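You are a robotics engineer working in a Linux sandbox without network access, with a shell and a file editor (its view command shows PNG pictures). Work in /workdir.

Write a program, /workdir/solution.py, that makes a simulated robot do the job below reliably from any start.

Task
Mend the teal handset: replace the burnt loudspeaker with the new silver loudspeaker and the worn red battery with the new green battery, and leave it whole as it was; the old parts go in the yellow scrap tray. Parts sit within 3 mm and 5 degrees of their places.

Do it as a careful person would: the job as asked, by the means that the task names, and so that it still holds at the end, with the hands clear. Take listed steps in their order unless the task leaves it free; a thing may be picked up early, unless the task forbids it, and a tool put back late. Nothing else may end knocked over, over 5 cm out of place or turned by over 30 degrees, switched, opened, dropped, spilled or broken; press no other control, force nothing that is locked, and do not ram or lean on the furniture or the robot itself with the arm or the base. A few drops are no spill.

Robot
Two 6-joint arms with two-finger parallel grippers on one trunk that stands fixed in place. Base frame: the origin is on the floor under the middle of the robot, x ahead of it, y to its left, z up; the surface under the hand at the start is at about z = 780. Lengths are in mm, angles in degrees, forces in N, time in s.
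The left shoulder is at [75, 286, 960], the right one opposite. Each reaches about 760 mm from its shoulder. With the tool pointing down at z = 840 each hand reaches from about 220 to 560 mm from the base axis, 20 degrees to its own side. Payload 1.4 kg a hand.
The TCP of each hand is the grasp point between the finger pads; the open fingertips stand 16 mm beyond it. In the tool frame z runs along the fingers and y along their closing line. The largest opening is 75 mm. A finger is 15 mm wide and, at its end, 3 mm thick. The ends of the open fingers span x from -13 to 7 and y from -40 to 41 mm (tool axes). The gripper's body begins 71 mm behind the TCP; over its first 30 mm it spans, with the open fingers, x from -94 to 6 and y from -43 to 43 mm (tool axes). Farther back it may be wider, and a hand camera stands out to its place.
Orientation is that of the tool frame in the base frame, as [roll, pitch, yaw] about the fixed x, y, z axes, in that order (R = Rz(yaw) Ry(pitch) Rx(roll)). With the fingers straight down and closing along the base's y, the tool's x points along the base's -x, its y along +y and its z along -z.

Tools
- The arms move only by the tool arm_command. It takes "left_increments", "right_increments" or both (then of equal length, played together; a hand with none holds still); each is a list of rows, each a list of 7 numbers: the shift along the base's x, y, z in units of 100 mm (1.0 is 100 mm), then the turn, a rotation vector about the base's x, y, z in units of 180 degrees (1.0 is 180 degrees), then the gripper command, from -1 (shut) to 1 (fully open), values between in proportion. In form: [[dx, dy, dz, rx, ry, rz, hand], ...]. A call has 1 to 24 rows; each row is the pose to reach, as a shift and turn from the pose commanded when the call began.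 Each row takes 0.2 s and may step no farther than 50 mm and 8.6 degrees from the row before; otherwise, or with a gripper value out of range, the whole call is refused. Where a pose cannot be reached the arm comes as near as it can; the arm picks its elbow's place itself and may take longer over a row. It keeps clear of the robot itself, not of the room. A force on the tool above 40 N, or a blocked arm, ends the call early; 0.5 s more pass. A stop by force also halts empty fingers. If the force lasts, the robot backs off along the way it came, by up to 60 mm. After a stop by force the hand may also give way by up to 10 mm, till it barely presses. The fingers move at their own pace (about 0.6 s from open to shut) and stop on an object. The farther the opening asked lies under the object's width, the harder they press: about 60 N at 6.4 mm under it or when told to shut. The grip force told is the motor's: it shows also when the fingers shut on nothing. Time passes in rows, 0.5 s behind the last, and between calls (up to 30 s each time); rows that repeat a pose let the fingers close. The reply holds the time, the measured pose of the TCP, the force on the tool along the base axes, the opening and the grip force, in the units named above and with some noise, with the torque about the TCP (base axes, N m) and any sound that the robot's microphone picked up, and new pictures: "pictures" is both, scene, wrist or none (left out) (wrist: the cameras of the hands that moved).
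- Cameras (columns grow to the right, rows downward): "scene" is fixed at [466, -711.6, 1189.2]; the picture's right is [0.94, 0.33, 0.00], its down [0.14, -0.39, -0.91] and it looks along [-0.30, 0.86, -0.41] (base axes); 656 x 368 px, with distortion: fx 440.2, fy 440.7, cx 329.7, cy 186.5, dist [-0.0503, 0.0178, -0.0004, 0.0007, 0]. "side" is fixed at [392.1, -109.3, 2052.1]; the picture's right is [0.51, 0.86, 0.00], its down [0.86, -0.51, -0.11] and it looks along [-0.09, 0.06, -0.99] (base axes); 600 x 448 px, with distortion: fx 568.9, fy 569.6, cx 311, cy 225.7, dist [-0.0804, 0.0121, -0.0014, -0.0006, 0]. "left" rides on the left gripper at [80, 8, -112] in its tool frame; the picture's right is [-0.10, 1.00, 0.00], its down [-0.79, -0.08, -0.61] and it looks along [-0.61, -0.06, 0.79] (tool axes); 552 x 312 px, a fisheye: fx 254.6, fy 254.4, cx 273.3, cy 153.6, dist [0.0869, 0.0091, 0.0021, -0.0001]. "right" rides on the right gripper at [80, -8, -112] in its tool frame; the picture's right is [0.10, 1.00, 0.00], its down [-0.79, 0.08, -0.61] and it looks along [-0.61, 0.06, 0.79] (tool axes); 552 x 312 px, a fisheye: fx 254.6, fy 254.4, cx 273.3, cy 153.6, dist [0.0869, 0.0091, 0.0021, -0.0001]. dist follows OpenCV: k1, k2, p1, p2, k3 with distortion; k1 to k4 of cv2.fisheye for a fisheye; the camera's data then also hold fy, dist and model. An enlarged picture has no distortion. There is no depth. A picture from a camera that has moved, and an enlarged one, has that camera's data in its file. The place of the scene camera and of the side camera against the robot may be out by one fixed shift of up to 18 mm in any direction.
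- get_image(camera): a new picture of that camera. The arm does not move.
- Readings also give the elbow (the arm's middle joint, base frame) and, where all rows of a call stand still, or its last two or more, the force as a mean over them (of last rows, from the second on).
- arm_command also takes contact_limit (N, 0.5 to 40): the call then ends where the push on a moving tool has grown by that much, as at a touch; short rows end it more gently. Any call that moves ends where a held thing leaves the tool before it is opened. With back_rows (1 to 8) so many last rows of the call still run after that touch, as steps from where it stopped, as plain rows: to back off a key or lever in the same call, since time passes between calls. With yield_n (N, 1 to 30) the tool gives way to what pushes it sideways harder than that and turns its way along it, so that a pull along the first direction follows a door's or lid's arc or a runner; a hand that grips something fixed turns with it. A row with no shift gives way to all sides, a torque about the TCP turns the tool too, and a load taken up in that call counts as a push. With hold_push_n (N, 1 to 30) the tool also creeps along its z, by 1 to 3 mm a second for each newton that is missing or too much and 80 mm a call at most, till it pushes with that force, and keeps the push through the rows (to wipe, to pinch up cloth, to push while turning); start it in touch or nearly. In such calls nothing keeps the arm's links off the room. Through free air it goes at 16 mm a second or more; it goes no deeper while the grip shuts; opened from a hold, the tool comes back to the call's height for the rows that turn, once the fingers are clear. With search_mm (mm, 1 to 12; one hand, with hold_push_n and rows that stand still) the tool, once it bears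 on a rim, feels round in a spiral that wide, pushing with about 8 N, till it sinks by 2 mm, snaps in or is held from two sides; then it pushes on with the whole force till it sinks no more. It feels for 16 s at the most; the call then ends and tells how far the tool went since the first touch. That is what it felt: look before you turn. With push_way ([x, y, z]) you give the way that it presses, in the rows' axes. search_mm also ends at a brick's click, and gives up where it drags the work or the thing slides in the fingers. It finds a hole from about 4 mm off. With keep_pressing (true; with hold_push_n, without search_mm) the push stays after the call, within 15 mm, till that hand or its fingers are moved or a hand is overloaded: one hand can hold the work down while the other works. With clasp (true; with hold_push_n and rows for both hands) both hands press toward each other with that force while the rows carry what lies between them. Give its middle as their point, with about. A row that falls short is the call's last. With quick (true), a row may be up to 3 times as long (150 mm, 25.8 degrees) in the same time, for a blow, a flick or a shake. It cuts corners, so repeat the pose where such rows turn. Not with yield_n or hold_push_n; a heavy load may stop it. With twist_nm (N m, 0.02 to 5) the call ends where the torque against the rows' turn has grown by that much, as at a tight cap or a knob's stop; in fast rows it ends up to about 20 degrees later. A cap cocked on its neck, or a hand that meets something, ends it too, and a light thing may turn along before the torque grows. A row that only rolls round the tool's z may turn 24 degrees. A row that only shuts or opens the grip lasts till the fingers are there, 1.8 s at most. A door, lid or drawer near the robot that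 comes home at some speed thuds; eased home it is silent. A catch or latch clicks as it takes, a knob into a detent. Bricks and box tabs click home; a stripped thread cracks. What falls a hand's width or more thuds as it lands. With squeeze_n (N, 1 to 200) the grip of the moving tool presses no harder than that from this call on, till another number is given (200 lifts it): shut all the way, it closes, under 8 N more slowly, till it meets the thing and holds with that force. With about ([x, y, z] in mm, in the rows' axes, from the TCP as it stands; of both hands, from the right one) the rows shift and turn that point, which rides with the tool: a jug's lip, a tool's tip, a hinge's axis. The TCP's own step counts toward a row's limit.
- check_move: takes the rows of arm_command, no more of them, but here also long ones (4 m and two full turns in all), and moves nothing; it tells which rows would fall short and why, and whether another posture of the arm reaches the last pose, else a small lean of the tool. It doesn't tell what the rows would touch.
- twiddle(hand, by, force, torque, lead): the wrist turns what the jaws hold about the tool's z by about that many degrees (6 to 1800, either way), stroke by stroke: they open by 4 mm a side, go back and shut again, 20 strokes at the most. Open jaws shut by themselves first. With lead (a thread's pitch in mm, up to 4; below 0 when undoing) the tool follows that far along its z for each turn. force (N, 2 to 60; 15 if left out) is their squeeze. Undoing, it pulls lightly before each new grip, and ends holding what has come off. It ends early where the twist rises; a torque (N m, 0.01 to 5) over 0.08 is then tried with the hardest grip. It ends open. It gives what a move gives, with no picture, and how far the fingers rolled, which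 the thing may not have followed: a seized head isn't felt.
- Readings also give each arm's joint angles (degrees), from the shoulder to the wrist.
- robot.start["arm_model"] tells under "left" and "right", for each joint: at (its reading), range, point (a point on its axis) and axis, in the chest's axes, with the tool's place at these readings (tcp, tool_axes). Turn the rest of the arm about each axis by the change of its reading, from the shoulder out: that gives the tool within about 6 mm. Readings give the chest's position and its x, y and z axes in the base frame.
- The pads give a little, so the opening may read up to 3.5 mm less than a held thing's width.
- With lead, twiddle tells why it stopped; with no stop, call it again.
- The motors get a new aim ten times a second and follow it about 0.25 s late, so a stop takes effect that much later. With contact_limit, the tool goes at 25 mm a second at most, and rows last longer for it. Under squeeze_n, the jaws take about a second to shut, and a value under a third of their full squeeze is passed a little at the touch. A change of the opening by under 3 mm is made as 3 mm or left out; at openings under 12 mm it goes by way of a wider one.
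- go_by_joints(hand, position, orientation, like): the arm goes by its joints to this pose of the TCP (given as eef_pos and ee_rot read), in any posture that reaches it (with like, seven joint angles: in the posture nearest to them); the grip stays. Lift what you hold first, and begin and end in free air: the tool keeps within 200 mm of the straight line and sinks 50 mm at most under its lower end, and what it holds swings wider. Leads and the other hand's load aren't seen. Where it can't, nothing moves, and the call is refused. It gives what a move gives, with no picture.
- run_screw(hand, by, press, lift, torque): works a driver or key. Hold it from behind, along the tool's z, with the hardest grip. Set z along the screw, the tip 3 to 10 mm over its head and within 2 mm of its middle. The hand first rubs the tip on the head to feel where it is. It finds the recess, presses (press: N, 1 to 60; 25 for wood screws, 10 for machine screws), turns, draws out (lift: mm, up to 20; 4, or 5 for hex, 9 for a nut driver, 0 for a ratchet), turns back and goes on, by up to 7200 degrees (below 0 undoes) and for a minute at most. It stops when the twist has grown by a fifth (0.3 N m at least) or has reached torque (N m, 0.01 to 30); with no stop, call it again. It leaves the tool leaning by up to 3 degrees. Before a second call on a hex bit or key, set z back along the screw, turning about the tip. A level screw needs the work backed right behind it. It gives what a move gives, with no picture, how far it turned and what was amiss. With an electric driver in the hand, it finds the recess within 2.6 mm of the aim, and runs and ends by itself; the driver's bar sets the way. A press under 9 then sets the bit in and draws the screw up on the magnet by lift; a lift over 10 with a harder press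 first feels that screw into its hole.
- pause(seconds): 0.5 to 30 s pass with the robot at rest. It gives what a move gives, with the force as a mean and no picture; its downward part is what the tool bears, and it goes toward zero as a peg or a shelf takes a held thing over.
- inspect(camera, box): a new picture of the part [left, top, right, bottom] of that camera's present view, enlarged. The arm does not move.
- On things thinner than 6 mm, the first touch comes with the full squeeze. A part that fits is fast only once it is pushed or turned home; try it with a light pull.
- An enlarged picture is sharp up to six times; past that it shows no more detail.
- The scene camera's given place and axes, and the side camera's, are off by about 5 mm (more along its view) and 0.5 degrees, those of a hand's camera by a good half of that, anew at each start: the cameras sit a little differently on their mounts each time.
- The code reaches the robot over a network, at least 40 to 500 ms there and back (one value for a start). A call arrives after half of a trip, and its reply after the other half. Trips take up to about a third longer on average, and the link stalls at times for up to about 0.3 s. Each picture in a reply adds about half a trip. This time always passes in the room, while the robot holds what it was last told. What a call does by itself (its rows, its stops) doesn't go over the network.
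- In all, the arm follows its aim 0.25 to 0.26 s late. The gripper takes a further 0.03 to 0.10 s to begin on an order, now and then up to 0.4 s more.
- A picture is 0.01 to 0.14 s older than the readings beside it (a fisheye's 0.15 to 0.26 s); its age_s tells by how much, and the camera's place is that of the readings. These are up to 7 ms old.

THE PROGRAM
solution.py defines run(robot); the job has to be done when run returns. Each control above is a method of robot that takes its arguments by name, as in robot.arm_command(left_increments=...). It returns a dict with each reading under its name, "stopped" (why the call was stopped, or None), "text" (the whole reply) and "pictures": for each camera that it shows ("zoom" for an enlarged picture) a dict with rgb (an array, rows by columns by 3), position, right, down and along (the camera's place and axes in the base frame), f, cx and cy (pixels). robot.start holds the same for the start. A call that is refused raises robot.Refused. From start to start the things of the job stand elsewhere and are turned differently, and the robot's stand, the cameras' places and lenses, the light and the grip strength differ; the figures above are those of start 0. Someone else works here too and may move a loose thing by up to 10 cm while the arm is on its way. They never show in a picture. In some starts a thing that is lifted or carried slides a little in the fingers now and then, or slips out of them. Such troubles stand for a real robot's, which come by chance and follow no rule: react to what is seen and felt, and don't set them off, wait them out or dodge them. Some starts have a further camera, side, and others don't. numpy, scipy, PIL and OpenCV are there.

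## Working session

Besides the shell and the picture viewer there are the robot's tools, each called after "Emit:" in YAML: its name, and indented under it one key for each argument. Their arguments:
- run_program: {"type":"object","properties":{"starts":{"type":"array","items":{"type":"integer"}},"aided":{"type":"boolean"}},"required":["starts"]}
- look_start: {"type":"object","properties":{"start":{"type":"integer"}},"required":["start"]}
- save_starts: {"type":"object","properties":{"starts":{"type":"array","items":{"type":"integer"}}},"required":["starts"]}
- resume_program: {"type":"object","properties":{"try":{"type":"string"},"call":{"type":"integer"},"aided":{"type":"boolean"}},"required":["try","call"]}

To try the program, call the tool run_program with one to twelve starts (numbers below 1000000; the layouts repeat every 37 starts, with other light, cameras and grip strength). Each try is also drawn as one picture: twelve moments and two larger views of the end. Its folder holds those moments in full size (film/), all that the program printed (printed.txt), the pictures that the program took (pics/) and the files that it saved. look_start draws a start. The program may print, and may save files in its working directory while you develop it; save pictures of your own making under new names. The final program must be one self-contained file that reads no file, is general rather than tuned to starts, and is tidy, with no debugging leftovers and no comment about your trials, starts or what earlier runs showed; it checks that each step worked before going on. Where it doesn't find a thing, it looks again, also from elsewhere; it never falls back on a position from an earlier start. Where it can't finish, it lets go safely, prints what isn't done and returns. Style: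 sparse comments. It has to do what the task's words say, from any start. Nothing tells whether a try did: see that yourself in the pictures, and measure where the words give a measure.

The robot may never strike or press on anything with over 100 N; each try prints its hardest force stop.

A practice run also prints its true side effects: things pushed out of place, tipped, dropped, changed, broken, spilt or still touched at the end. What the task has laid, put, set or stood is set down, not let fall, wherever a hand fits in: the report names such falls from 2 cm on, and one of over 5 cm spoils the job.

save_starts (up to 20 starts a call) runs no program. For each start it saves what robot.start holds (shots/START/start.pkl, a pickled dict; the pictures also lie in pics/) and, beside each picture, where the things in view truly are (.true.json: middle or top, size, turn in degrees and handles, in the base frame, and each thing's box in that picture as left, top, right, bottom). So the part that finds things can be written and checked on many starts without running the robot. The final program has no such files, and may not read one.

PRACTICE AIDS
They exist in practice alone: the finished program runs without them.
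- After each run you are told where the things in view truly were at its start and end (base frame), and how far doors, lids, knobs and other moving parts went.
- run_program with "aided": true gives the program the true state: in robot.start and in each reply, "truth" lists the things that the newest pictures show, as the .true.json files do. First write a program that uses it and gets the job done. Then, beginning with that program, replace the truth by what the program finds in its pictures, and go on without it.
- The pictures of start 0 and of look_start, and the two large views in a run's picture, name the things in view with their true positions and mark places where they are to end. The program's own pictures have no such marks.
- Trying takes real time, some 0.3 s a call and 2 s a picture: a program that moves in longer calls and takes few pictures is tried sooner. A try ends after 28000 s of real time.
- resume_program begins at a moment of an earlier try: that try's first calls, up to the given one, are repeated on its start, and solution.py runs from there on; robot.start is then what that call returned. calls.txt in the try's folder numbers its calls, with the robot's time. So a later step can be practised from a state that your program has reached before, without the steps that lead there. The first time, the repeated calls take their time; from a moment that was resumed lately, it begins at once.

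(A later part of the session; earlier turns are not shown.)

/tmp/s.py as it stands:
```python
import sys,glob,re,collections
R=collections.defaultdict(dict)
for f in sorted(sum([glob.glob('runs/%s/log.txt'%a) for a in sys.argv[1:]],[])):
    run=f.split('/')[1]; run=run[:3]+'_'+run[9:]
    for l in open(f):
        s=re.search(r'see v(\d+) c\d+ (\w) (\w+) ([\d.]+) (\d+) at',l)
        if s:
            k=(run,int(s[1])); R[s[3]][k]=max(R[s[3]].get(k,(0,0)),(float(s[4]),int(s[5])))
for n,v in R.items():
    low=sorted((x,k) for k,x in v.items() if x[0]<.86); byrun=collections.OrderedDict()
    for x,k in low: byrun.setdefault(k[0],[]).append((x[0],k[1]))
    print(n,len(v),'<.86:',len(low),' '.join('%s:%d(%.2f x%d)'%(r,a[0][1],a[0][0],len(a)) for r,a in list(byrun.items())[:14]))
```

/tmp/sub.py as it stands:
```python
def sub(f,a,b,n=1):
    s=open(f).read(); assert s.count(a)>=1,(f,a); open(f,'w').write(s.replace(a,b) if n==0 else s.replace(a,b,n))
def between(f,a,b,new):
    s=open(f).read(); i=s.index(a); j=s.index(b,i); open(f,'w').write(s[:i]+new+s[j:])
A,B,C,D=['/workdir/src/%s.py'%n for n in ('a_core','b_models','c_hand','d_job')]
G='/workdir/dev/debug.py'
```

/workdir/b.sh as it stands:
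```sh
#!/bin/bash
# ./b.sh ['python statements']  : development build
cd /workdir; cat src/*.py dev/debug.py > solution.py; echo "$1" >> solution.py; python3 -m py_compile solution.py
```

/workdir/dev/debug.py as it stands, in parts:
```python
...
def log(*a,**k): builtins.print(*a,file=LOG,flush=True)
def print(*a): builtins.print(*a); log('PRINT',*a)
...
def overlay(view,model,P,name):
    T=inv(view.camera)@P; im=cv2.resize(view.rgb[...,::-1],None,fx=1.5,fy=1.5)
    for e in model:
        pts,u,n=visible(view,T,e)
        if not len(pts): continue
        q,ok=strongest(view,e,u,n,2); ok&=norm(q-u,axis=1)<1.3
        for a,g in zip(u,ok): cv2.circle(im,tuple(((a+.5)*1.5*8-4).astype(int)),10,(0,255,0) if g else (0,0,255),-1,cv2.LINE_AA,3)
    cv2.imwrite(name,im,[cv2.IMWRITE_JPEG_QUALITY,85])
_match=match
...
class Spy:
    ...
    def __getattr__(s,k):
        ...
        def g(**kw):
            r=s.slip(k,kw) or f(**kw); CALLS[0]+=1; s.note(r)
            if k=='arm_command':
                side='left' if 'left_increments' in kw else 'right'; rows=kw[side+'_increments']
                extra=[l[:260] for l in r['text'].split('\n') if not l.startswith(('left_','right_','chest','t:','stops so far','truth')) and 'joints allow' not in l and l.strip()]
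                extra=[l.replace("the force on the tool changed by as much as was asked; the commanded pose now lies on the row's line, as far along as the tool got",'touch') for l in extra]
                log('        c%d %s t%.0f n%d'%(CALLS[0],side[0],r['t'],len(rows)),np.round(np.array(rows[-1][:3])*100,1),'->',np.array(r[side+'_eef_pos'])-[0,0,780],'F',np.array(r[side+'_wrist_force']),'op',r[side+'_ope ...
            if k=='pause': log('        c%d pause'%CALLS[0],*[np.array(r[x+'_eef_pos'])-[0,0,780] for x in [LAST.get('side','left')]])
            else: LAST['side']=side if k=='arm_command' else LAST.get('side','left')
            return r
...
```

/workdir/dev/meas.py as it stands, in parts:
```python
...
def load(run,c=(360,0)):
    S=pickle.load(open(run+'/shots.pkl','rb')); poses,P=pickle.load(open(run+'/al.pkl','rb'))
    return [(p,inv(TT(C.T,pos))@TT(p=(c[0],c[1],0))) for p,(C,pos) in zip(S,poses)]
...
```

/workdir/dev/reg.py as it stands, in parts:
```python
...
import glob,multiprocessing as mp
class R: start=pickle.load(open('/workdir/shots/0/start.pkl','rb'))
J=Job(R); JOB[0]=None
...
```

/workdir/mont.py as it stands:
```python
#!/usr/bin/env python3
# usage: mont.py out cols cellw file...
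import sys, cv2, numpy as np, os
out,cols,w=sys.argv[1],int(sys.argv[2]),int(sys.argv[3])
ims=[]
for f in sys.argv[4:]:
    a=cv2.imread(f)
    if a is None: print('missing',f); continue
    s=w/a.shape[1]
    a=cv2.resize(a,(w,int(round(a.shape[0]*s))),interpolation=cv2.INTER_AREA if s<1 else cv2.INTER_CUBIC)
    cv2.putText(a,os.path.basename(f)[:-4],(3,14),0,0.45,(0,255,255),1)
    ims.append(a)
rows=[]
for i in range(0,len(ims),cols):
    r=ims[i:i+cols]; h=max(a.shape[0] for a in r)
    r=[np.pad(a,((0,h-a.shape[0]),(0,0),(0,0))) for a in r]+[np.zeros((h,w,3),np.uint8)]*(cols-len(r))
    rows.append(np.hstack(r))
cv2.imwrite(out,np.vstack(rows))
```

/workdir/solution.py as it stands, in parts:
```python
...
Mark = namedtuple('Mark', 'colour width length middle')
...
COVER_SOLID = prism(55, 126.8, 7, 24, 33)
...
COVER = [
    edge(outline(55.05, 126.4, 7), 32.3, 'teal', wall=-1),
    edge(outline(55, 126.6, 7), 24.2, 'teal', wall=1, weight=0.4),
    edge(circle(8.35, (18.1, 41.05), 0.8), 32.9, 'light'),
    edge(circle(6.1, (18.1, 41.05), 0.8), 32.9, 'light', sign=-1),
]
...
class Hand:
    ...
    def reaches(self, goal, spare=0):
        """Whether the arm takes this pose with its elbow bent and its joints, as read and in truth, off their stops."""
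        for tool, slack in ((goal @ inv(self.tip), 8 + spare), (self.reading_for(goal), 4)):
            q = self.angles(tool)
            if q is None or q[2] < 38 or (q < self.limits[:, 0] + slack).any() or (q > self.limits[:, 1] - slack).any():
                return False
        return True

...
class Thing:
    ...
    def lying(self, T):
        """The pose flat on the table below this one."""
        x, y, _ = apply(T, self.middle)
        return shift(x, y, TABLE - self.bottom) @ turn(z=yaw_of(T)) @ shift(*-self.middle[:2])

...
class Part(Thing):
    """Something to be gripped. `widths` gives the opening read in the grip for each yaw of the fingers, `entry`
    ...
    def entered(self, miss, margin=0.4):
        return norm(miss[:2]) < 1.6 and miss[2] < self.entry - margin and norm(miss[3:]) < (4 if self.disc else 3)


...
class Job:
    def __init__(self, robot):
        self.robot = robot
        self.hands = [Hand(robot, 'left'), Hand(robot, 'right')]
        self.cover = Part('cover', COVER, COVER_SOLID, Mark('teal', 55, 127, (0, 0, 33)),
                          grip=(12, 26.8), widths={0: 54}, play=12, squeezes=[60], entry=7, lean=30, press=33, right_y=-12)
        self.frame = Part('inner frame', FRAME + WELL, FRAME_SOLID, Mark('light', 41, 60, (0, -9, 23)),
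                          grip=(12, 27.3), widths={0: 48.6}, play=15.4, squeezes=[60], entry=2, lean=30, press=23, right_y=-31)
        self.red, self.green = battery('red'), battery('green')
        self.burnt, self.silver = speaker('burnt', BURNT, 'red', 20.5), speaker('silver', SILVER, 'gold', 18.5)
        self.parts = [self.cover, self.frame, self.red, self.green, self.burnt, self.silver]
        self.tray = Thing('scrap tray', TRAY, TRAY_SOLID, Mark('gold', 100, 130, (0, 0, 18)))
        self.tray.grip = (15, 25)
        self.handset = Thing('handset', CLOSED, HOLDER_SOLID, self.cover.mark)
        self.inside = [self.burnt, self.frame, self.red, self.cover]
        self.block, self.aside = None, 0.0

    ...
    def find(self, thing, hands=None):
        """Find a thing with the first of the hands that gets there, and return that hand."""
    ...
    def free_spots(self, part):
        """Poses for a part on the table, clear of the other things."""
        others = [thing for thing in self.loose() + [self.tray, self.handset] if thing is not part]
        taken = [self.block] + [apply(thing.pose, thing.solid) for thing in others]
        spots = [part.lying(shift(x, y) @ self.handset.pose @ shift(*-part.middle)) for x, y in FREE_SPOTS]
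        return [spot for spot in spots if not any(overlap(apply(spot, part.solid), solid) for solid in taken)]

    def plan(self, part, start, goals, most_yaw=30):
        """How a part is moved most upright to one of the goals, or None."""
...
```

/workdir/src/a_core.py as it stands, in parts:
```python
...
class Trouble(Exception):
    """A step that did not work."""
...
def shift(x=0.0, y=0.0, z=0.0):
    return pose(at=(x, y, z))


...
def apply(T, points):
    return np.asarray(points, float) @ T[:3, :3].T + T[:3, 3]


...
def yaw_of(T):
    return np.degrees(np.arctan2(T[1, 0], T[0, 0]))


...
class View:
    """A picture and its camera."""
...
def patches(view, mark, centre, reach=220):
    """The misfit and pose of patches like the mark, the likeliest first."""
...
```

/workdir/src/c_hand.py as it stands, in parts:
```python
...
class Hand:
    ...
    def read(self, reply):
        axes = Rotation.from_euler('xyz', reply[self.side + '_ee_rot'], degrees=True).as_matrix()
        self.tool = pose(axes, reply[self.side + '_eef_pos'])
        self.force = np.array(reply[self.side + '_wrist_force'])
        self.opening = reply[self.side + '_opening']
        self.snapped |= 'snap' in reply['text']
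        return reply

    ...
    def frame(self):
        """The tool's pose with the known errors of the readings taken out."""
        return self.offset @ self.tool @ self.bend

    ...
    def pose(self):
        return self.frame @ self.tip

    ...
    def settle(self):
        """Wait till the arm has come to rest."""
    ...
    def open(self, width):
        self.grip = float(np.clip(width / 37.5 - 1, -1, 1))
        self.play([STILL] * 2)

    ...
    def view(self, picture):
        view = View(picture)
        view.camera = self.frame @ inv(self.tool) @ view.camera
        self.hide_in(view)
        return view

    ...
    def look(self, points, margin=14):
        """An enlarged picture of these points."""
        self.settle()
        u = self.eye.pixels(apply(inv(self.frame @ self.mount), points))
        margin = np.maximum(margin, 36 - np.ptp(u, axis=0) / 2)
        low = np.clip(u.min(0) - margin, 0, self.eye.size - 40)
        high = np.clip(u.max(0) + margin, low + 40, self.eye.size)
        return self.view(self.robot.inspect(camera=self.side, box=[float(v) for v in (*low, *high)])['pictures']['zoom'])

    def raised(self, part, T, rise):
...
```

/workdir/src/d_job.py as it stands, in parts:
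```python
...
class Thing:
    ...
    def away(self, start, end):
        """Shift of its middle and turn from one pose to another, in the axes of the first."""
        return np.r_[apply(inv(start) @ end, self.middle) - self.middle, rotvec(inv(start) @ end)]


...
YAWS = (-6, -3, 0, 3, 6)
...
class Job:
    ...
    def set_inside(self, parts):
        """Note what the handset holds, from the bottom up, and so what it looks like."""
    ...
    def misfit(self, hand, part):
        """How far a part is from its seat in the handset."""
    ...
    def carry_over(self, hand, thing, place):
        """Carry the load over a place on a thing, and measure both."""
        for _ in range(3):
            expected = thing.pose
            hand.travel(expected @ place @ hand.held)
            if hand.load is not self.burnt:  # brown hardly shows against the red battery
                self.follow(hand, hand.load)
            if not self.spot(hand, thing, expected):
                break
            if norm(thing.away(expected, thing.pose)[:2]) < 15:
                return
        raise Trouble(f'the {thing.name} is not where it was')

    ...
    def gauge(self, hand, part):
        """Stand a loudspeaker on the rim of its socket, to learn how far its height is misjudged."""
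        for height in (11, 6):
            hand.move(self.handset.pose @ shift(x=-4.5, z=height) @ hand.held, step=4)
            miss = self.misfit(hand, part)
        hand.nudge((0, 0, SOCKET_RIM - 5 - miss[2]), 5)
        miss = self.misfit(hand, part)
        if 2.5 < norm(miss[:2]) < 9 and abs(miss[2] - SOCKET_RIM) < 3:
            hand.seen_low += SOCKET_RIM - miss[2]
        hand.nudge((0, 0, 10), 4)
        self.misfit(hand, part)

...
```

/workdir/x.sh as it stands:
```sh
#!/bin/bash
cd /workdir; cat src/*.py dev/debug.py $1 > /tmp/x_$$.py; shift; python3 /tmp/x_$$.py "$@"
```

View /tmp/m.jpg

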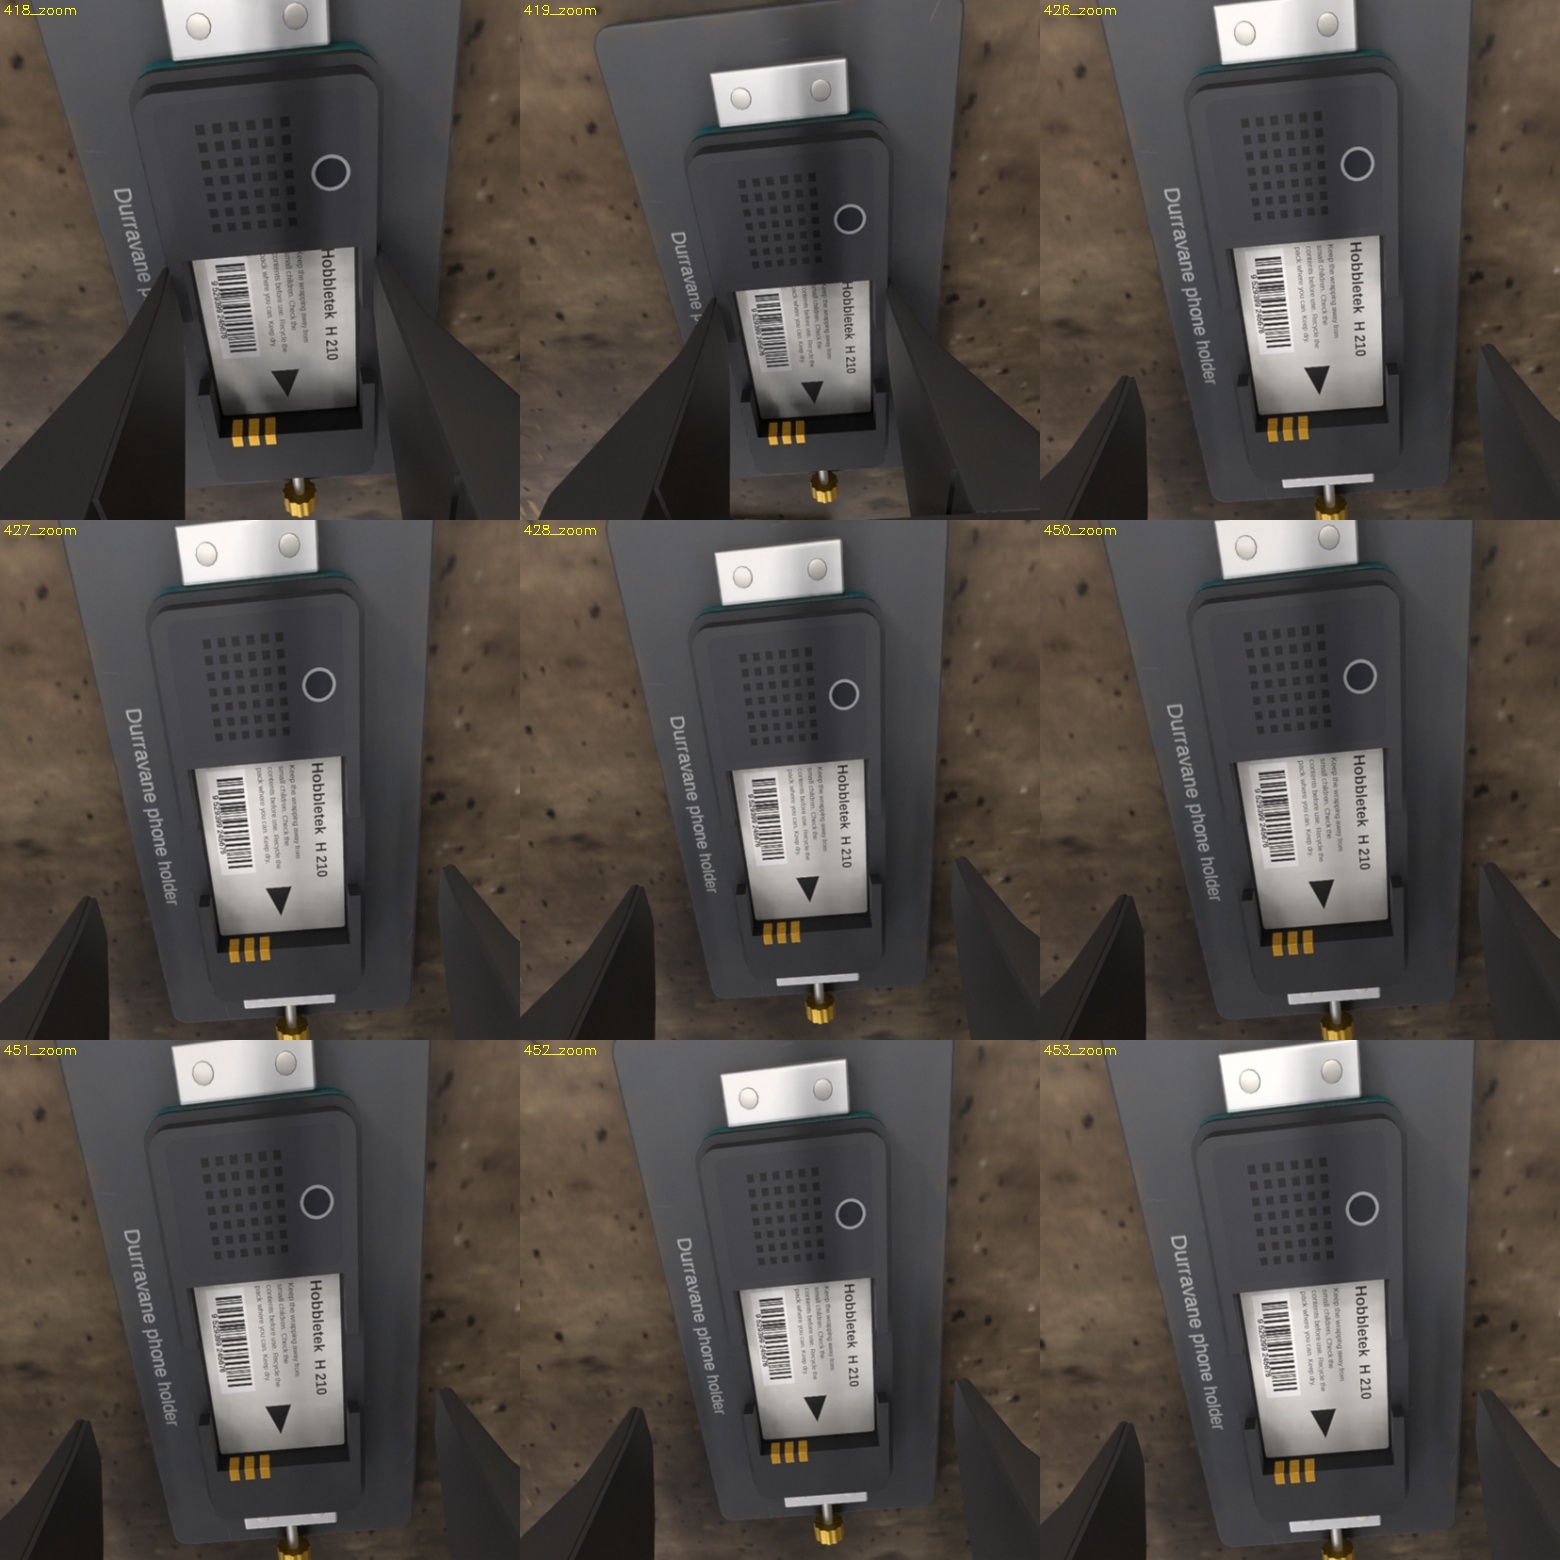

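```bash
cd /workdir && cat > /tmp/t2.py <<'E'
import json
from PIL import Image
def V(run,n):
    d=json.load(open(f'runs/{run}/pics/{n:03d}_zoom.json')); d['rgb']=np.array(Image.open(f'runs/{run}/pics/{n:03d}_zoom.png').convert('RGB')); return View(d)
class R: start=pickle.load(open('/workdir/shots/0/start.pkl','rb'))
J=Job(R)
run='080_start98'
v=V(run,427)
H=None
c=v.camera
print(c[:3,3])
best=None
for x in range(330,530,20):
  pass
mark=J.frame.mark
p=patches(v,mark,np.array([c[0,3],c[1,3]+np.sign(c[1,2])*100,803]),200)
g=p[0][1]@shift(*np.negative(mark.middle)); print(g[:3,3],yaw_of(g))
f=_match(v,J.frame.edges,g,YAWS); print(f.share,f.count,f.pose[:3,3])
J.set_inside([J.silver])
hp=f.pose@shift(z=-1.2); fp=f.pose
ims=[]
for a,b in ((427,428),(451,452),(454,455),(457,458),(547,548)):
    va,vb=V(run,a),V(run,b)
    f=_match(va,J.frame.edges,fp,YAWS); fp=f.pose
    vb.hidden.append(apply(inv(vb.camera)@fp,J.frame.solid))
    h=_match(vb,J.handset.edges,hp,YAWS); hp=h.pose
    f2=_match(vb.__class__.__new__(View) if 0 else V(run,b),J.frame.edges,fp,YAWS)
    print(a,b,'%.2f %d  %.2f %d'%(f.share,f.count,h.share,h.count),J.frame.away(hp,fp),J.frame.away(hp,f2.pose))
    overlay(vb,J.handset.edges,hp,'/tmp/o%d.jpg'%b)
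E
./x.sh /tmp/t2.py; python3 mont.py /tmp/m.jpg 2 760 /tmp/o428.jpg /tmp/o452.jpg
```

```text
[428.8 138.4 993.3]
PRINT [428.8 138.4 993.3]
[410.8  50.4 780. ] 0.0
PRINT [410.8  50.4 780. ] 0.0
0.9900497512437811 199 [410.52  49.63 780.7 ]
PRINT 0.9900497512437811 199 [410.52  49.63 780.7 ]
427 428 0.99 199  0.94 205 [-0.06  0.2   1.38 -0.01 -0.44 -0.09] [-0.07  0.25  1.4   0.01 -0.46 -0.09]
PRINT 427 428 0.99 199  0.94 205 [-0.06  0.2   1.38 -0.01 -0.44 -0.09] [-0.07  0.25  1.4   0.01 -0.46 -0.09]
451 452 0.99 199  0.95 206 [-0.68  1.12  0.84 -0.01 -0.42 -0.16] [-0.1   0.07  0.18 -0.01 -0.44 -0.24]
PRINT 451 452 0.99 199  0.95 206 [-0.68  1.12  0.84 -0.01 -0.42 -0.16] [-0.1   0.07  0.18 -0.01 -0.44 -0.24]
454 455 0.99 199  0.98 216 [-0.07  0.05  0.19  0.01 -0.43 -0.25] [-0.09  0.07  0.22  0.03 -0.43 -0.25]
PRINT 454 455 0.99 199  0.98 216 [-0.07  0.05  0.19  0.01 -0.43 -0.25] [-0.09  0.07  0.22  0.03 -0.43 -0.25]
457 458 0.99 199  0.95 210 [-0.08  0.04  0.19  0.01 -0.43 -0.25] [-0.1   0.06  0.2   0.02 -0.44 -0.25]
PRINT 457 458 0.99 199  0.95 210 [-0.08  0.04  0.19  0.01 -0.43 -0.25] [-0.1   0.06  0.2   0.02 -0.44 -0.25]
547 548 0.99 199  0.99 220 [-0.09  0.02  0.17  0.   -0.41 -0.27] [-0.09  0.05  0.18  0.01 -0.41 -0.27]
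PRINT 547 548 0.99 199  0.99 220 [-0.09  0.02  0.17  0.   -0.41 -0.27] [-0.09  0.05  0.18  0.01 -0.41 -0.27]
```

View /tmp/m.jpg

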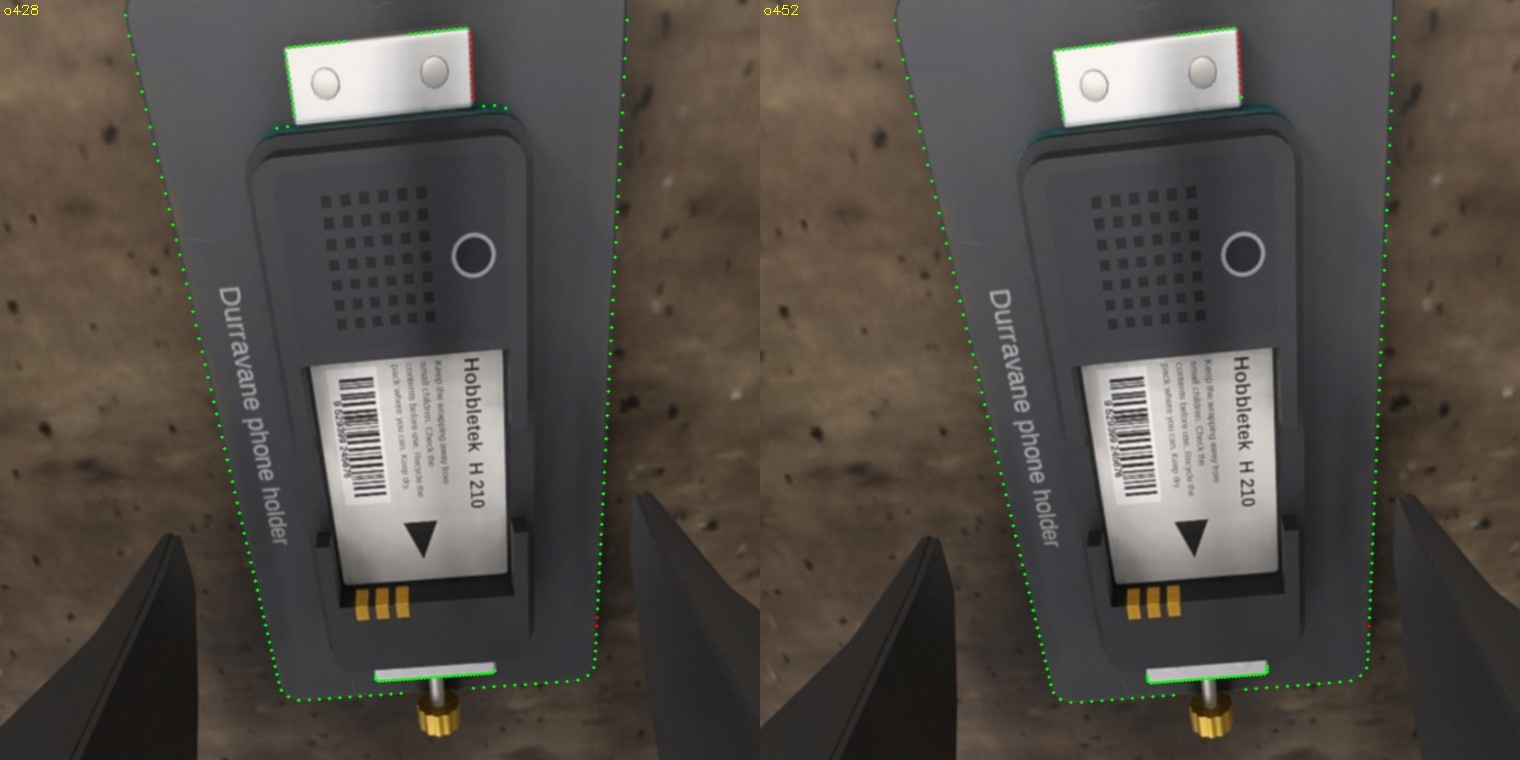

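```bash
cd /workdir && for n in 450 451 452 453 454; do python3 -c "
import json;d=json.load(open('runs/080_start98/pics/${n}_zoom.json'));print($n,d['position'],d['age_s'])"; done; sed -n 444,458p runs/080_start98/calls.txt
```

```text
450 [429.9, 138.8, 994.5] 0.192
451 [429.3, 140.0, 994.8] 0.195
452 [429.2, 139.6, 994.4] 0.188
453 [429.3, 139.8, 994.6] 0.188
454 [429.3, 139.8, 994.6] 0.191
444 479.8 s arm_command
445 481.1 s arm_command
446 482.4 s arm_command
447 483.6 s arm_command
448 484.9 s arm_command
449 486.2 s arm_command
450 487.4 s arm_command
451 488.7 s arm_command
452 489.9 s arm_command
453 491.0 s arm_command
454 492.2 s pause
455 493.3 s pause
456 494.4 s arm_command
457 495.6 s pause
458 496.7 s pause
```

```bash
cd /workdir && cat > /tmp/t3.py <<'E'
import glob
D=[]
for f in sorted(glob.glob('runs/0[6-8]*/shots.pkl')):
    S=pickle.load(open(f,'rb'))
    for side in ('left','right'):
        s=[d for d in S if d['side']==side and d['dist'] is None][6:]
        if len(s)<10: continue
        rel=np.array([(inv(d['pose'])@d['camera'])[:3,3] for d in s]); dev=norm(rel-np.median(rel,0),axis=1)
        D+= [(x,f,d['n']) for x,d in zip(dev,s)]
a=np.array([d[0] for d in D]); builtins.print(len(a),np.percentile(a,[50,75,90,95,98,99,99.9,100]))
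for t in (.3,.4,.5,.7,1,1.5): builtins.print(t,(a>t).mean())
E
./x.sh /tmp/t3.py
```

```text
7416 [0.26 0.35 0.44 0.53 0.68 0.88 1.24 1.82]
0.3 0.37702265372168287
0.4 0.1581715210355987
0.5 0.06432038834951456
0.7 0.01901294498381877
1 0.004989212513484358
1.5 0.00013484358144552318
```

```bash
cd /workdir && python3 - <<'E'
exec(open('/tmp/sub.py').read())
sub(C,'''        """An enlarged picture of these points."""
''','''        """An enlarged picture of these points, taken again if the arm was still swaying."""
''')
sub(C,'''        return self.view(self.robot.inspect(camera=self.side, box=[float(v) for v in (*low, *high)])['pictures']['zoom'])
''','''        for _ in range(3):
            picture = self.robot.inspect(camera=self.side, box=[float(v) for v in (*low, *high)])['pictures']['zoom']
            self.settled = norm(picture['position'] - (self.tool @ self.mount)[:3, 3]) < 0.8
            if self.settled:
                break
            self.settle()
        return self.view(picture)
''')
sub(G,"""            if k=='pause': log(""","""            if k=='inspect' and JOB[0]:
                h=JOB[0].hands[kw['camera']=='right']; e=norm(r['pictures']['zoom']['position']-(h.tool@h.mount)[:3,3]); log('        c%d sway %.2f'%(CALLS[0],e))
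            if k=='pause': log(""")
E
awk 'length>120 {print FILENAME": "FNR": "length}' src/*.py; ./b.sh 'TRIES=5'
```

```text
src/b_models.py: 9: 124
src/d_job.py: 85: 123
src/d_job.py: 87: 127
src/d_job.py: 192: 125
src/d_job.py: 303: 125
src/d_job.py: 478: 125
src/d_job.py: 503: 121
```

Emit:
run_program:
  starts: [98,103,140]

```text
start 98: the program ran to its end; ended at 1106 s after 1198 calls; force stops 0; side effects: none; picture: runs/083_start98/film.png
truly, at the start (base frame, mm): silver loudspeaker middle [372.0, -113.0, 797.0], turned -98.0 degrees; green battery middle [363.0, -171.0, 797.0], turned -98.0 degrees; teal handset middle [410.0, 50.0, 797.0], turned -90.0 degrees; inner frame middle [410.0, 50.0, 805.0], turned -90.0 degrees; teal cover middle [410.0, 50.0, 809.0], turned -90.0 degrees; yellow scrap tray top [405.0, 240.0, 784.0], turned -90.0 degrees; spares block middle [360.0, -148.0, 787.0], turned -98.0 degrees; yellow scrap tray middle [405.0, 240.0, 790.0], turned -90.0 degrees; steel phone holder middle [410.0, 50.0, 789.0], turned -90.0 degrees; soldering iron middle [565.0, 176.0, 811.0], turned 0.0 degrees; speaker board middle [525.0, 50.0, 781.0], turned -90.0 degrees; iron rest middle [565.0, 185.0, 800.0], turned -90.0 degrees
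truly, at the end (base frame, mm): silver loudspeaker middle [410.0, 91.0, 800.0], turned -90.0 degrees; green battery middle [410.0, 39.0, 806.0], turned -90.0 degrees; teal handset middle [409.0, 49.0, 797.0], turned -90.0 degrees; inner frame middle [409.0, 49.0, 805.0], turned -90.0 degrees; teal cover middle [409.0, 49.0, 809.0], turned -90.0 degrees; burnt loudspeaker middle [404.0, 277.0, 787.0], turned -90.0 degrees; worn red battery middle [404.0, 225.0, 787.0], turned -90.0 degrees; yellow scrap tray top [405.0, 240.0, 784.0], turned -90.0 degrees; yellow scrap tray middle [405.0, 240.0, 790.0], turned -90.0 degrees; iron cord middle [552.0, 448.0, 786.0]; spares block middle [360.0, -148.0, 787.0], turned -98.0 degrees
Trouble: the inner frame is not where it was.
Trouble: the inner frame has been moved.
The handset is mended and the old parts are in the scrap tray.

start 103: the program ran to its end; ended at 1403 s after 1361 calls; force stops 0; side effects: none; picture: runs/083_start103/film.png
truly, at the start (base frame, mm): silver loudspeaker middle [580.0, -281.0, 797.0], turned -109.0 degrees; green battery middle [561.0, -336.0, 797.0], turned -109.0 degrees; teal handset middle [510.0, -100.0, 797.0], turned -90.0 degrees; inner frame middle [510.0, -100.0, 805.0], turned -90.0 degrees; teal cover middle [510.0, -100.0, 809.0], turned -90.0 degrees; yellow scrap tray top [505.0, 90.0, 784.0], turned -90.0 degrees; yellow scrap tray middle [505.0, 90.0, 790.0], turned -90.0 degrees; steel phone holder middle [510.0, -100.0, 789.0], turned -90.0 degrees; spares block middle [563.0, -313.0, 787.0], turned -109.0 degrees; speaker board middle [625.0, -100.0, 781.0], turned -90.0 degrees; soldering iron middle [665.0, 26.0, 811.0], turned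 0.0 degrees; iron rest middle [665.0, 35.0, 800.0], turned -90.0 degrees
truly, at the end (base frame, mm): silver loudspeaker middle [510.0, -60.0, 800.0], turned -92.0 degrees; green battery middle [510.0, -111.0, 806.0], turned -90.0 degrees; teal handset middle [510.0, -101.0, 797.0], turned -90.0 degrees; inner frame middle [510.0, -101.0, 805.0], turned -90.0 degrees; teal cover middle [510.0, -101.0, 809.0], turned -90.0 degrees; burnt loudspeaker middle [505.0, 132.0, 787.0], turned -94.0 degrees; worn red battery middle [509.0, 81.0, 787.0], turned -90.0 degrees; yellow scrap tray top [505.0, 90.0, 784.0], turned -90.0 degrees; spares block middle [563.0, -314.0, 787.0], turned -109.0 degrees
truly, parts that move: station heat knob turns from -120 (shut) to 120 (open) degrees: -120 at the start, -120 to -120 on the way, -120 at the end; top drawer slides from 0 (shut) to 273 (open) mm: 0 at the start, 0 to 0 on the way, 0 at the end
The handset is mended and the old parts are in the scrap tray.

start 140: the program ran to its end; ended at 1485 s after 1323 calls; force stops 0; side effects: none; picture: runs/083_start140/film.png
truly, at the start (base frame, mm): silver loudspeaker middle [580.0, -281.0, 797.0], turned -109.0 degrees; green battery middle [561.0, -336.0, 797.0], turned -109.0 degrees; teal handset middle [510.0, -100.0, 797.0], turned -90.0 degrees; inner frame middle [510.0, -100.0, 805.0], turned -90.0 degrees; teal cover middle [510.0, -100.0, 809.0], turned -90.0 degrees; yellow scrap tray top [505.0, 90.0, 784.0], turned -90.0 degrees; yellow scrap tray middle [505.0, 90.0, 790.0], turned -90.0 degrees; steel phone holder middle [510.0, -100.0, 789.0], turned -90.0 degrees; soldering iron middle [665.0, 26.0, 811.0], turned 0.0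 degrees; spares block middle [563.0, -313.0, 787.0], turned -109.0 degrees; iron rest middle [665.0, 35.0, 800.0], turned -90.0 degrees
truly, at the end (base frame, mm): silver loudspeaker middle [511.0, -61.0, 800.0], turned -86.0 degrees; green battery middle [510.0, -112.0, 806.0], turned -90.0 degrees; teal handset middle [511.0, -102.0, 797.0], turned -90.0 degrees; inner frame middle [511.0, -102.0, 805.0], turned -90.0 degrees; teal cover middle [511.0, -102.0, 809.0], turned -90.0 degrees; burnt loudspeaker middle [507.0, 123.0, 787.0], turned -92.0 degrees; worn red battery middle [510.0, 76.0, 787.0], turned -90.0 degrees; yellow scrap tray top [505.0, 90.0, 784.0], turned -90.0 degrees; spares block middle [563.0, -313.0, 787.0], turned -109.0 degrees
truly, parts that move: station heat knob turns from -120 (shut) to 120 (open) degrees: -120 at the start, -120 to -120 on the way, -120 at the end; top drawer slides from 0 (shut) to 273 (open) mm: 0 at the start, 0 to 0 on the way, 0 at the end
Trouble: the inner frame slipped out of the fingers.
The handset is mended and the old parts are in the scrap tray.
```

```bash
cd /workdir; for s in 98 103 140; do grep -h sway runs/083_start$s/log.txt | awk '{print $3}' | python3 -c "
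import sys,numpy as np
a=np.array([float(l) for l in sys.stdin]);print(len(a),np.percentile(a,[5,50,90,99,100]),(a>.8).sum())"; tail -1 runs/083_start$s/log.txt; grep -E "^STEP" runs/083_start$s/log.txt | tr '\n' ' '; echo; done; grep -v "^        c" runs/083_start140/log.txt | awk '/^STEP 8/,/^STEP 9/' | cut -c1-175 | grep -v "see v"
```

```text
409 [0.85  1.37  1.642 1.75  1.89 ] 396
real time 1685.5716557502747 calls 1198 pictures 143
STEP 0 call 0 STEP 1 call 35 STEP 2 call 46 STEP 3 call 83 STEP 4 call 93 STEP 5 call 147 STEP 6 call 242 STEP 7 call 333 STEP 8 call 429 STEP 9 call 681 STEP 10 call 874 STEP 11 call 1010 STEP 12 call 1163 STEP 13 call 1179 STEP 14 call 1195 
452 [0.7755 1.055  1.7    2.3298 2.42  ] 414
real time 2210.3195021152496 calls 1361 pictures 176
STEP 0 call 0 STEP 1 call 29 STEP 2 call 36 STEP 3 call 73 STEP 4 call 112 STEP 5 call 211 STEP 6 call 361 STEP 7 call 479 STEP 8 call 588 STEP 9 call 818 STEP 10 call 1011 STEP 11 call 1159 STEP 12 call 1323 STEP 13 call 1343 STEP 14 call 1359 
443 [0.851  1.21   2.04   2.3974 2.91  ] 427
real time 2172.829223394394 calls 1323 pictures 160
STEP 0 call 0 STEP 1 call 46 STEP 2 call 52 STEP 3 call 87 STEP 4 call 98 STEP 5 call 155 STEP 6 call 308 STEP 7 call 411 STEP 8 call 514 STEP 9 call 741 STEP 10 call 950 STEP 11 call 1077 STEP 12 call 1284 STEP 13 call 1305 STEP 14 call 1321 
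STEP 8 call 514
  * let_go c514
  * install c514 silver loudspeaker
  * take c514 silver loudspeaker right lean 12 yaw 30
  * find c514 silver loudspeaker 
  * sound c519
    SOUNDED silver loudspeaker right 1.07
  * carry_over c580 right handset 
  * insert c595 right silver loudspeaker
  * gauge c595 right silver loudspeaker
    misfit silver loudspeaker [-2.87 -0.97 12.59 -0.17 -0.39 -0.03] F [-1.7 -0.8 -0.4] held [ 0.57 43.32 21.98]
    misfit silver loudspeaker [-4.68 -1.67  6.75 -0.27 -0.03  0.  ] F [ 1.  -0.2 -0.1] held [ 0.6  43.41 21.64]
    misfit silver loudspeaker [-4.48 -1.42  2.18 -0.1  -0.07 -0.02] F [ 1.2 -0.1  6.4] held [ 0.48 43.45 21.26]
    misfit silver loudspeaker [-3.99 -0.89  6.01 -0.21  0.02  0.02] F [0.6 0.  0.2] held [ 0.34 43.65 21.94]
    misfit silver loudspeaker [-0.11  1.45 12.08  0.33 -0.12 -0.04] F [-2.8 -1.3 -0.4] held [ 0.27 43.54 21.64]
    misfit silver loudspeaker [-0.1  -0.98  5.32  0.16  0.09 -0.17] F [0.2 0.8 1.1] held [ 0.43 43.51 21.46]
    misfit silver loudspeaker [ 1.   -0.41  4.78  0.24 -0.06 -0.12] F [-1.8 -1.  -0.9] held [ 0.28 43.22 21.36]
    misfit silver loudspeaker [ 1.52 -0.86  4.76 -0.1  -0.27 -0.15] F [-1.1 -0.1  0.4] held [ 0.36 43.54 21.61]
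    misfit silver loudspeaker [ 0.04 -0.05  3.4  -0.14 -0.04 -0.11] F [-0.6  0.  -0.1] held [ 0.42 43.51 21.66]
    misfit silver loudspeaker [ 0.15  0.21  0.15 -0.09 -0.13 -0.15] F [2.  0.6 1.8] held [ 0.51 43.81 21.58]
  * seat c720 silver loudspeaker
  * find c720 silver loudspeaker
    misfit silver loudspeaker [ 0.63 -0.47 -0.   -0.51 -0.14 -0.14] F [-2.  -0.7 -0.6]  
STEP 9 call 741
```

```bash
cd /workdir && python3 - <<'E'
exec(open('/tmp/sub.py').read())
sub(C,'''        """An enlarged picture of these points, taken again if the arm was still swaying."""
''','''        """An enlarged picture of these points."""
''')
sub(C,'''        for _ in range(3):
            picture = self.robot.inspect(camera=self.side, box=[float(v) for v in (*low, *high)])['pictures']['zoom']
            self.settled = norm(picture['position'] - (self.tool @ self.mount)[:3, 3]) < 0.8
            if self.settled:
                break
            self.settle()
        return self.view(picture)
''','''        return self.view(self.robot.inspect(camera=self.side, box=[float(v) for v in (*low, *high)])['pictures']['zoom'])
''')
sub(G,"""            if k=='inspect' and JOB[0]:
                h=JOB[0].hands[kw['camera']=='right']; e=norm(r['pictures']['zoom']['position']-(h.tool@h.mount)[:3,3]); log('        c%d sway %.2f'%(CALLS[0],e))
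""","")
sub(D,'''            miss = self.misfit(hand, part)
        if norm(miss[:2]) > 2 or miss[2] > highest:
            part.snapped = False
            raise Trouble(f'the {part.name} is not home')
''','''        for _ in range(2):  # the arm may still sway at the first look
            miss = self.misfit(hand, part)
            if norm(miss[:2]) < 2 and miss[2] < highest:
                return
        part.snapped = False
        raise Trouble(f'the {part.name} is not home')
''')
E
diff src_old6/c_hand.py src/c_hand.py; diff src_old6/d_job.py src/d_job.py; sed -n '/def seat/,/def stand_clear/p' src/d_job.py; grep -v "^        c" runs/083_start140/log.txt | grep -E "silver" | grep -E "see v" | awk '{print $2,$3,$6,$7,$8,$9,$10,$11,$12,$13,$14,$15,$16}' | head -40
```

```text
223,224c223,224
<     def hide_in(self, view):
<         view.hidden += [apply(inv(view.camera) @ self.pose, solid) for solid in finger_solids(self.opening)]
---
>     def hide_in(self, view, error=np.eye(4)):
>         view.hidden += [apply(inv(view.camera) @ error @ self.pose, solid) for solid in finger_solids(self.opening)]
399a400,414
>     def sight_holder(self, hand):
>         """The holder's pose for a hand that comes in from the side, where its readings may be far off."""
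>         guess = known = self.handset.pose
>         for attempt in range(3):
>             if attempt:
>                 view = hand.look_around()
>                 guesses = [shift(*way) @ known for way in product((-20, 20), repeat=3)]
>                 guess = max((match(view, FROM_THE_SIDE, T, YAWS) for T in guesses), key=merit).pose
>             view = hand.look(apply(guess, HOLDER_SOLID))
>             self.other(hand).hide_in(view, guess @ inv(known))
>             found = match(view, FROM_THE_SIDE, guess, YAWS)
>             if found.share > CLEAR and found.count > 100:
>                 return found.pose
>         raise Trouble('the holder was not made out')
> 
408,410c423
<         seen = self.see(hand, Thing('holder', FROM_THE_SIDE, HOLDER_SOLID, None), self.handset.pose)
<         if seen is None:
<             raise Trouble('the holder was not made out')
---
>         seen = self.sight_holder(hand)
565a579
>         for _ in range(2):  # the arm may still sway at the first look
567,569c581,584
<         if norm(miss[:2]) > 2 or miss[2] > highest:
<             part.snapped = False
<             raise Trouble(f'the {part.name} is not home')
---
>             if norm(miss[:2]) < 2 and miss[2] < highest:
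>                 return
>         part.snapped = False
>         raise Trouble(f'the {part.name} is not home')
    def seat(self, part):
        """Check that a part lies in its seat, and press it home if it snaps in."""
        hand = self.find(part)
        miss, highest = self.misfit(hand, part), 1.5
        if not part.entered(miss, margin=-0.3):
            raise Trouble(f'the {part.name} does not lie in its seat')
        if part.press:
            self.press_home(hand, part)
            self.find(part, [hand])
            highest = np.clip(miss[2] - 0.8, 0.8, 1.2) if part.snapped else 0.5
        for _ in range(2):  # the arm may still sway at the first look
            miss = self.misfit(hand, part)
            if norm(miss[:2]) < 2 and miss[2] < highest:
                return
        part.snapped = False
        raise Trouble(f'the {part.name} is not home')

    def stand_clear(self):
v52 c519 1.00 56 at [ 581.19 -277.41 20.48] [ 0.71 0.2 -16.35]
v53 c522 1.00 56 at [ 580.81 -276.82 20.09] [ 0.24 0.51 -16.35]
v54 c525 1.00 56 at [ 580.94 -276.92 20.6 ] [ 0.25 0.47
v55 c533 1.00 56 at [ 581.04 -276.71 20.1 ] [ 0.38 0.44
v56 c545 1.00 56 at [ 580.96 -277.1 17.46] [ 0.49 0.49 -16.35]
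v57 c549 1.00 56 at [ 581.6 -278.56 19.99] [ 0.48 0.28 -16.35]
v58 c553 1.00 56 at [ 581.43 -278.56 19.98] [ 0.33 0.32 -16.35]
v59 c556 1.00 56 at [ 581.42 -278.57 20.23] [ 0.33 0.33 -16.35]
v60 c562 1.00 56 at [ 581.11 -280.27 19.8 ] [ 0.47 0.3
v61 c570 1.00 56 at [ 580.81 -280.6 20.09] [ 0.44 0.35 -16.35]
v62 c580 1.00 56 at [ 581.75 -281.25 48.05] [ 0.67 0.18 -16.35]
v63 c589 1.00 56 at [514.62 -54.16 47.03] [ 0.92 -2.26 2.29] moved
v65 c603 1.00 56 at [506.41 -53.64 36.16] [ 0.84 -0.47 2.04] moved
v67 c617 1.00 56 at [504.63 -54.08 30.8 ] [ 0.72 -0.2 2.06]
v69 c631 1.00 56 at [504.87 -54.2 25.37] [ 0.92 -0.1 2.06] moved
v71 c645 1.00 56 at [505.74 -53.72 29.72] [ 0.83 -0.1 2.06] moved
v73 c654 1.00 56 at [510.46 -52.97 35.65] [ 1.27 -0.22 1.79] moved
v75 c659 1.00 56 at [510.44 -55.11 29.01] [ 1.16 -0.04 1.71] moved
v77 c668 1.00 56 at [511.19 -53.8 28.62] [ 1.21 -0.16 1.81] moved
v79 c682 1.00 56 at [510.96 -53.2 28.45] [ 0.91 -0.32 1.94] moved
v81 c696 1.00 56 at [509.57 -52.37 27.3 ] [ 0.82 -0.14 1.96]
v83 c710 1.00 56 at [509.53 -52.34 23.58] [ 0.89 -0.2 1.94] moved
v85 c728 1.00 56 at [510.12 -54.84 23.56] [-0.38 -0.33 2.09] moved [
v86 c734 1.00 56 at [510.15 -54.73 23.36] [-0.7 -0.32 2.09] moved [
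```

```bash
cd /workdir && awk 'length>120 {print FILENAME":"FNR":"$0}' src/*.py
```

```text
src/b_models.py:9:        edge(outline(40, 127.45, 0, step=1.5), 18.7, 'light', sign=-1, wall=1, where=lambda x, y: abs(x) < 15, under=under),
src/c_hand.py:236:        return self.view(self.robot.inspect(camera=self.side, box=[float(v) for v in (*low, *high)])['pictures']['zoom'])
src/d_job.py:85:                          grip=(12, 26.8), widths={0: 54}, play=12, squeezes=[60], entry=7, lean=30, press=33, right_y=-12)
src/d_job.py:87:                          grip=(12, 27.3), widths={0: 48.6}, play=15.4, squeezes=[60], entry=2, lean=30, press=23, right_y=-31)
src/d_job.py:192:        views = [View(self.robot.get_image(camera=name)['pictures'][name]) for name in ('side', 'scene') if name in pictures]
src/d_job.py:303:        relays = [(self.plan(part, start, [spot], most_yaw), self.plan(part, spot, goals)) for spot in self.free_spots(part)]
src/d_job.py:478:                spots = [spot for spot in self.free_spots(part) if hand.reaches(spot @ hand.held)] or [part.lying(part.pose)]
src/d_job.py:503:        if norm(part.away(self.handset.pose, part.pose)[:2]) > 8 or not part.entered(self.misfit(self.find(part), part)):
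```

```bash
cd /workdir && python3 - <<'E'
exec(open('/tmp/sub.py').read())
sub(B,'''18.7, 'light', sign=-1, wall=1, where=lambda x, y: abs(x) < 15, under=under),''','''18.7, 'light', sign=-1, wall=1,
             where=lambda x, y: abs(x) < 15, under=under),''')
sub(C,'''        return self.view(self.robot.inspect(camera=self.side, box=[float(v) for v in (*low, *high)])['pictures']['zoom'])
''','''        reply = self.robot.inspect(camera=self.side, box=[float(v) for v in (*low, *high)])
        return self.view(reply['pictures']['zoom'])
''')
sub(D,'''        self.cover = Part('cover', COVER, COVER_SOLID, Mark('teal', 55, 127, (0, 0, 33)),
                          grip=(12, 26.8), widths={0: 54}, play=12, squeezes=[60], entry=7, lean=30, press=33, right_y=-12)
''','''        self.cover = Part('cover', COVER, COVER_SOLID, Mark('teal', 55, 127, (0, 0, 33)),
                          grip=(12, 26.8), widths={0: 54}, play=12, squeezes=[60],
                          entry=7, lean=30, press=33, right_y=-12)
''')
sub(D,'''grip=(12, 27.3), widths={0: 48.6}, play=15.4, squeezes=[60], entry=2, lean=30, press=23, right_y=-31)
''','''grip=(12, 27.3), widths={0: 48.6}, play=15.4, squeezes=[60],
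                          entry=2, lean=30, press=23, right_y=-31)
''')
sub(D,'''        views = [View(self.robot.get_image(camera=name)['pictures'][name]) for name in ('side', 'scene') if name in pictures]
''','''        names = [name for name in ('side', 'scene') if name in pictures]
        views = [View(self.robot.get_image(camera=name)['pictures'][name]) for name in names]
''')
sub(D,'''        relays = [(self.plan(part, start, [spot], most_yaw), self.plan(part, spot, goals)) for spot in self.free_spots(part)]
''','''        spots = self.free_spots(part)
        relays = [(self.plan(part, start, [spot], most_yaw), self.plan(part, spot, goals)) for spot in spots]
''')
sub(D,'''                spots = [spot for spot in self.free_spots(part) if hand.reaches(spot @ hand.held)] or [part.lying(part.pose)]
''','''                spots = [spot for spot in self.free_spots(part) if hand.reaches(spot @ hand.held)]
                spots = spots or [part.lying(part.pose)]
''')
sub(D,'''        if norm(part.away(self.handset.pose, part.pose)[:2]) > 8 or not part.entered(self.misfit(self.find(part), part)):
''','''        near = norm(part.away(self.handset.pose, part.pose)[:2]) < 8
        if not (near and part.entered(self.misfit(self.find(part), part))):
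''')
E
awk 'length>120 {print FILENAME":"FNR":"$0}' src/*.py; cat src/*.py > solution.py; python3 -m py_compile solution.py; python3 -m pyflakes solution.py 2>&1 | head; md5sum solution.py; wc -l solution.py; grep -nE "open\(|pickle|truth|debug|start [0-9]" solution.py
```

```text
python3.13: No module named pyflakes
b1f732fcfd3e053e4431e420a5b9661a  solution.py
1357 solution.py
539:    def open(self, width):
552:            self.open(part.spread)
566:        self.open(part.width + 3.5)
582:        self.open(part.spread)
658:        self.open(24)
692:        """Whether the arm takes this pose with its elbow bent and its joints, as read and in truth, off their stops."""
1101:            hand.open(part.spread)
```

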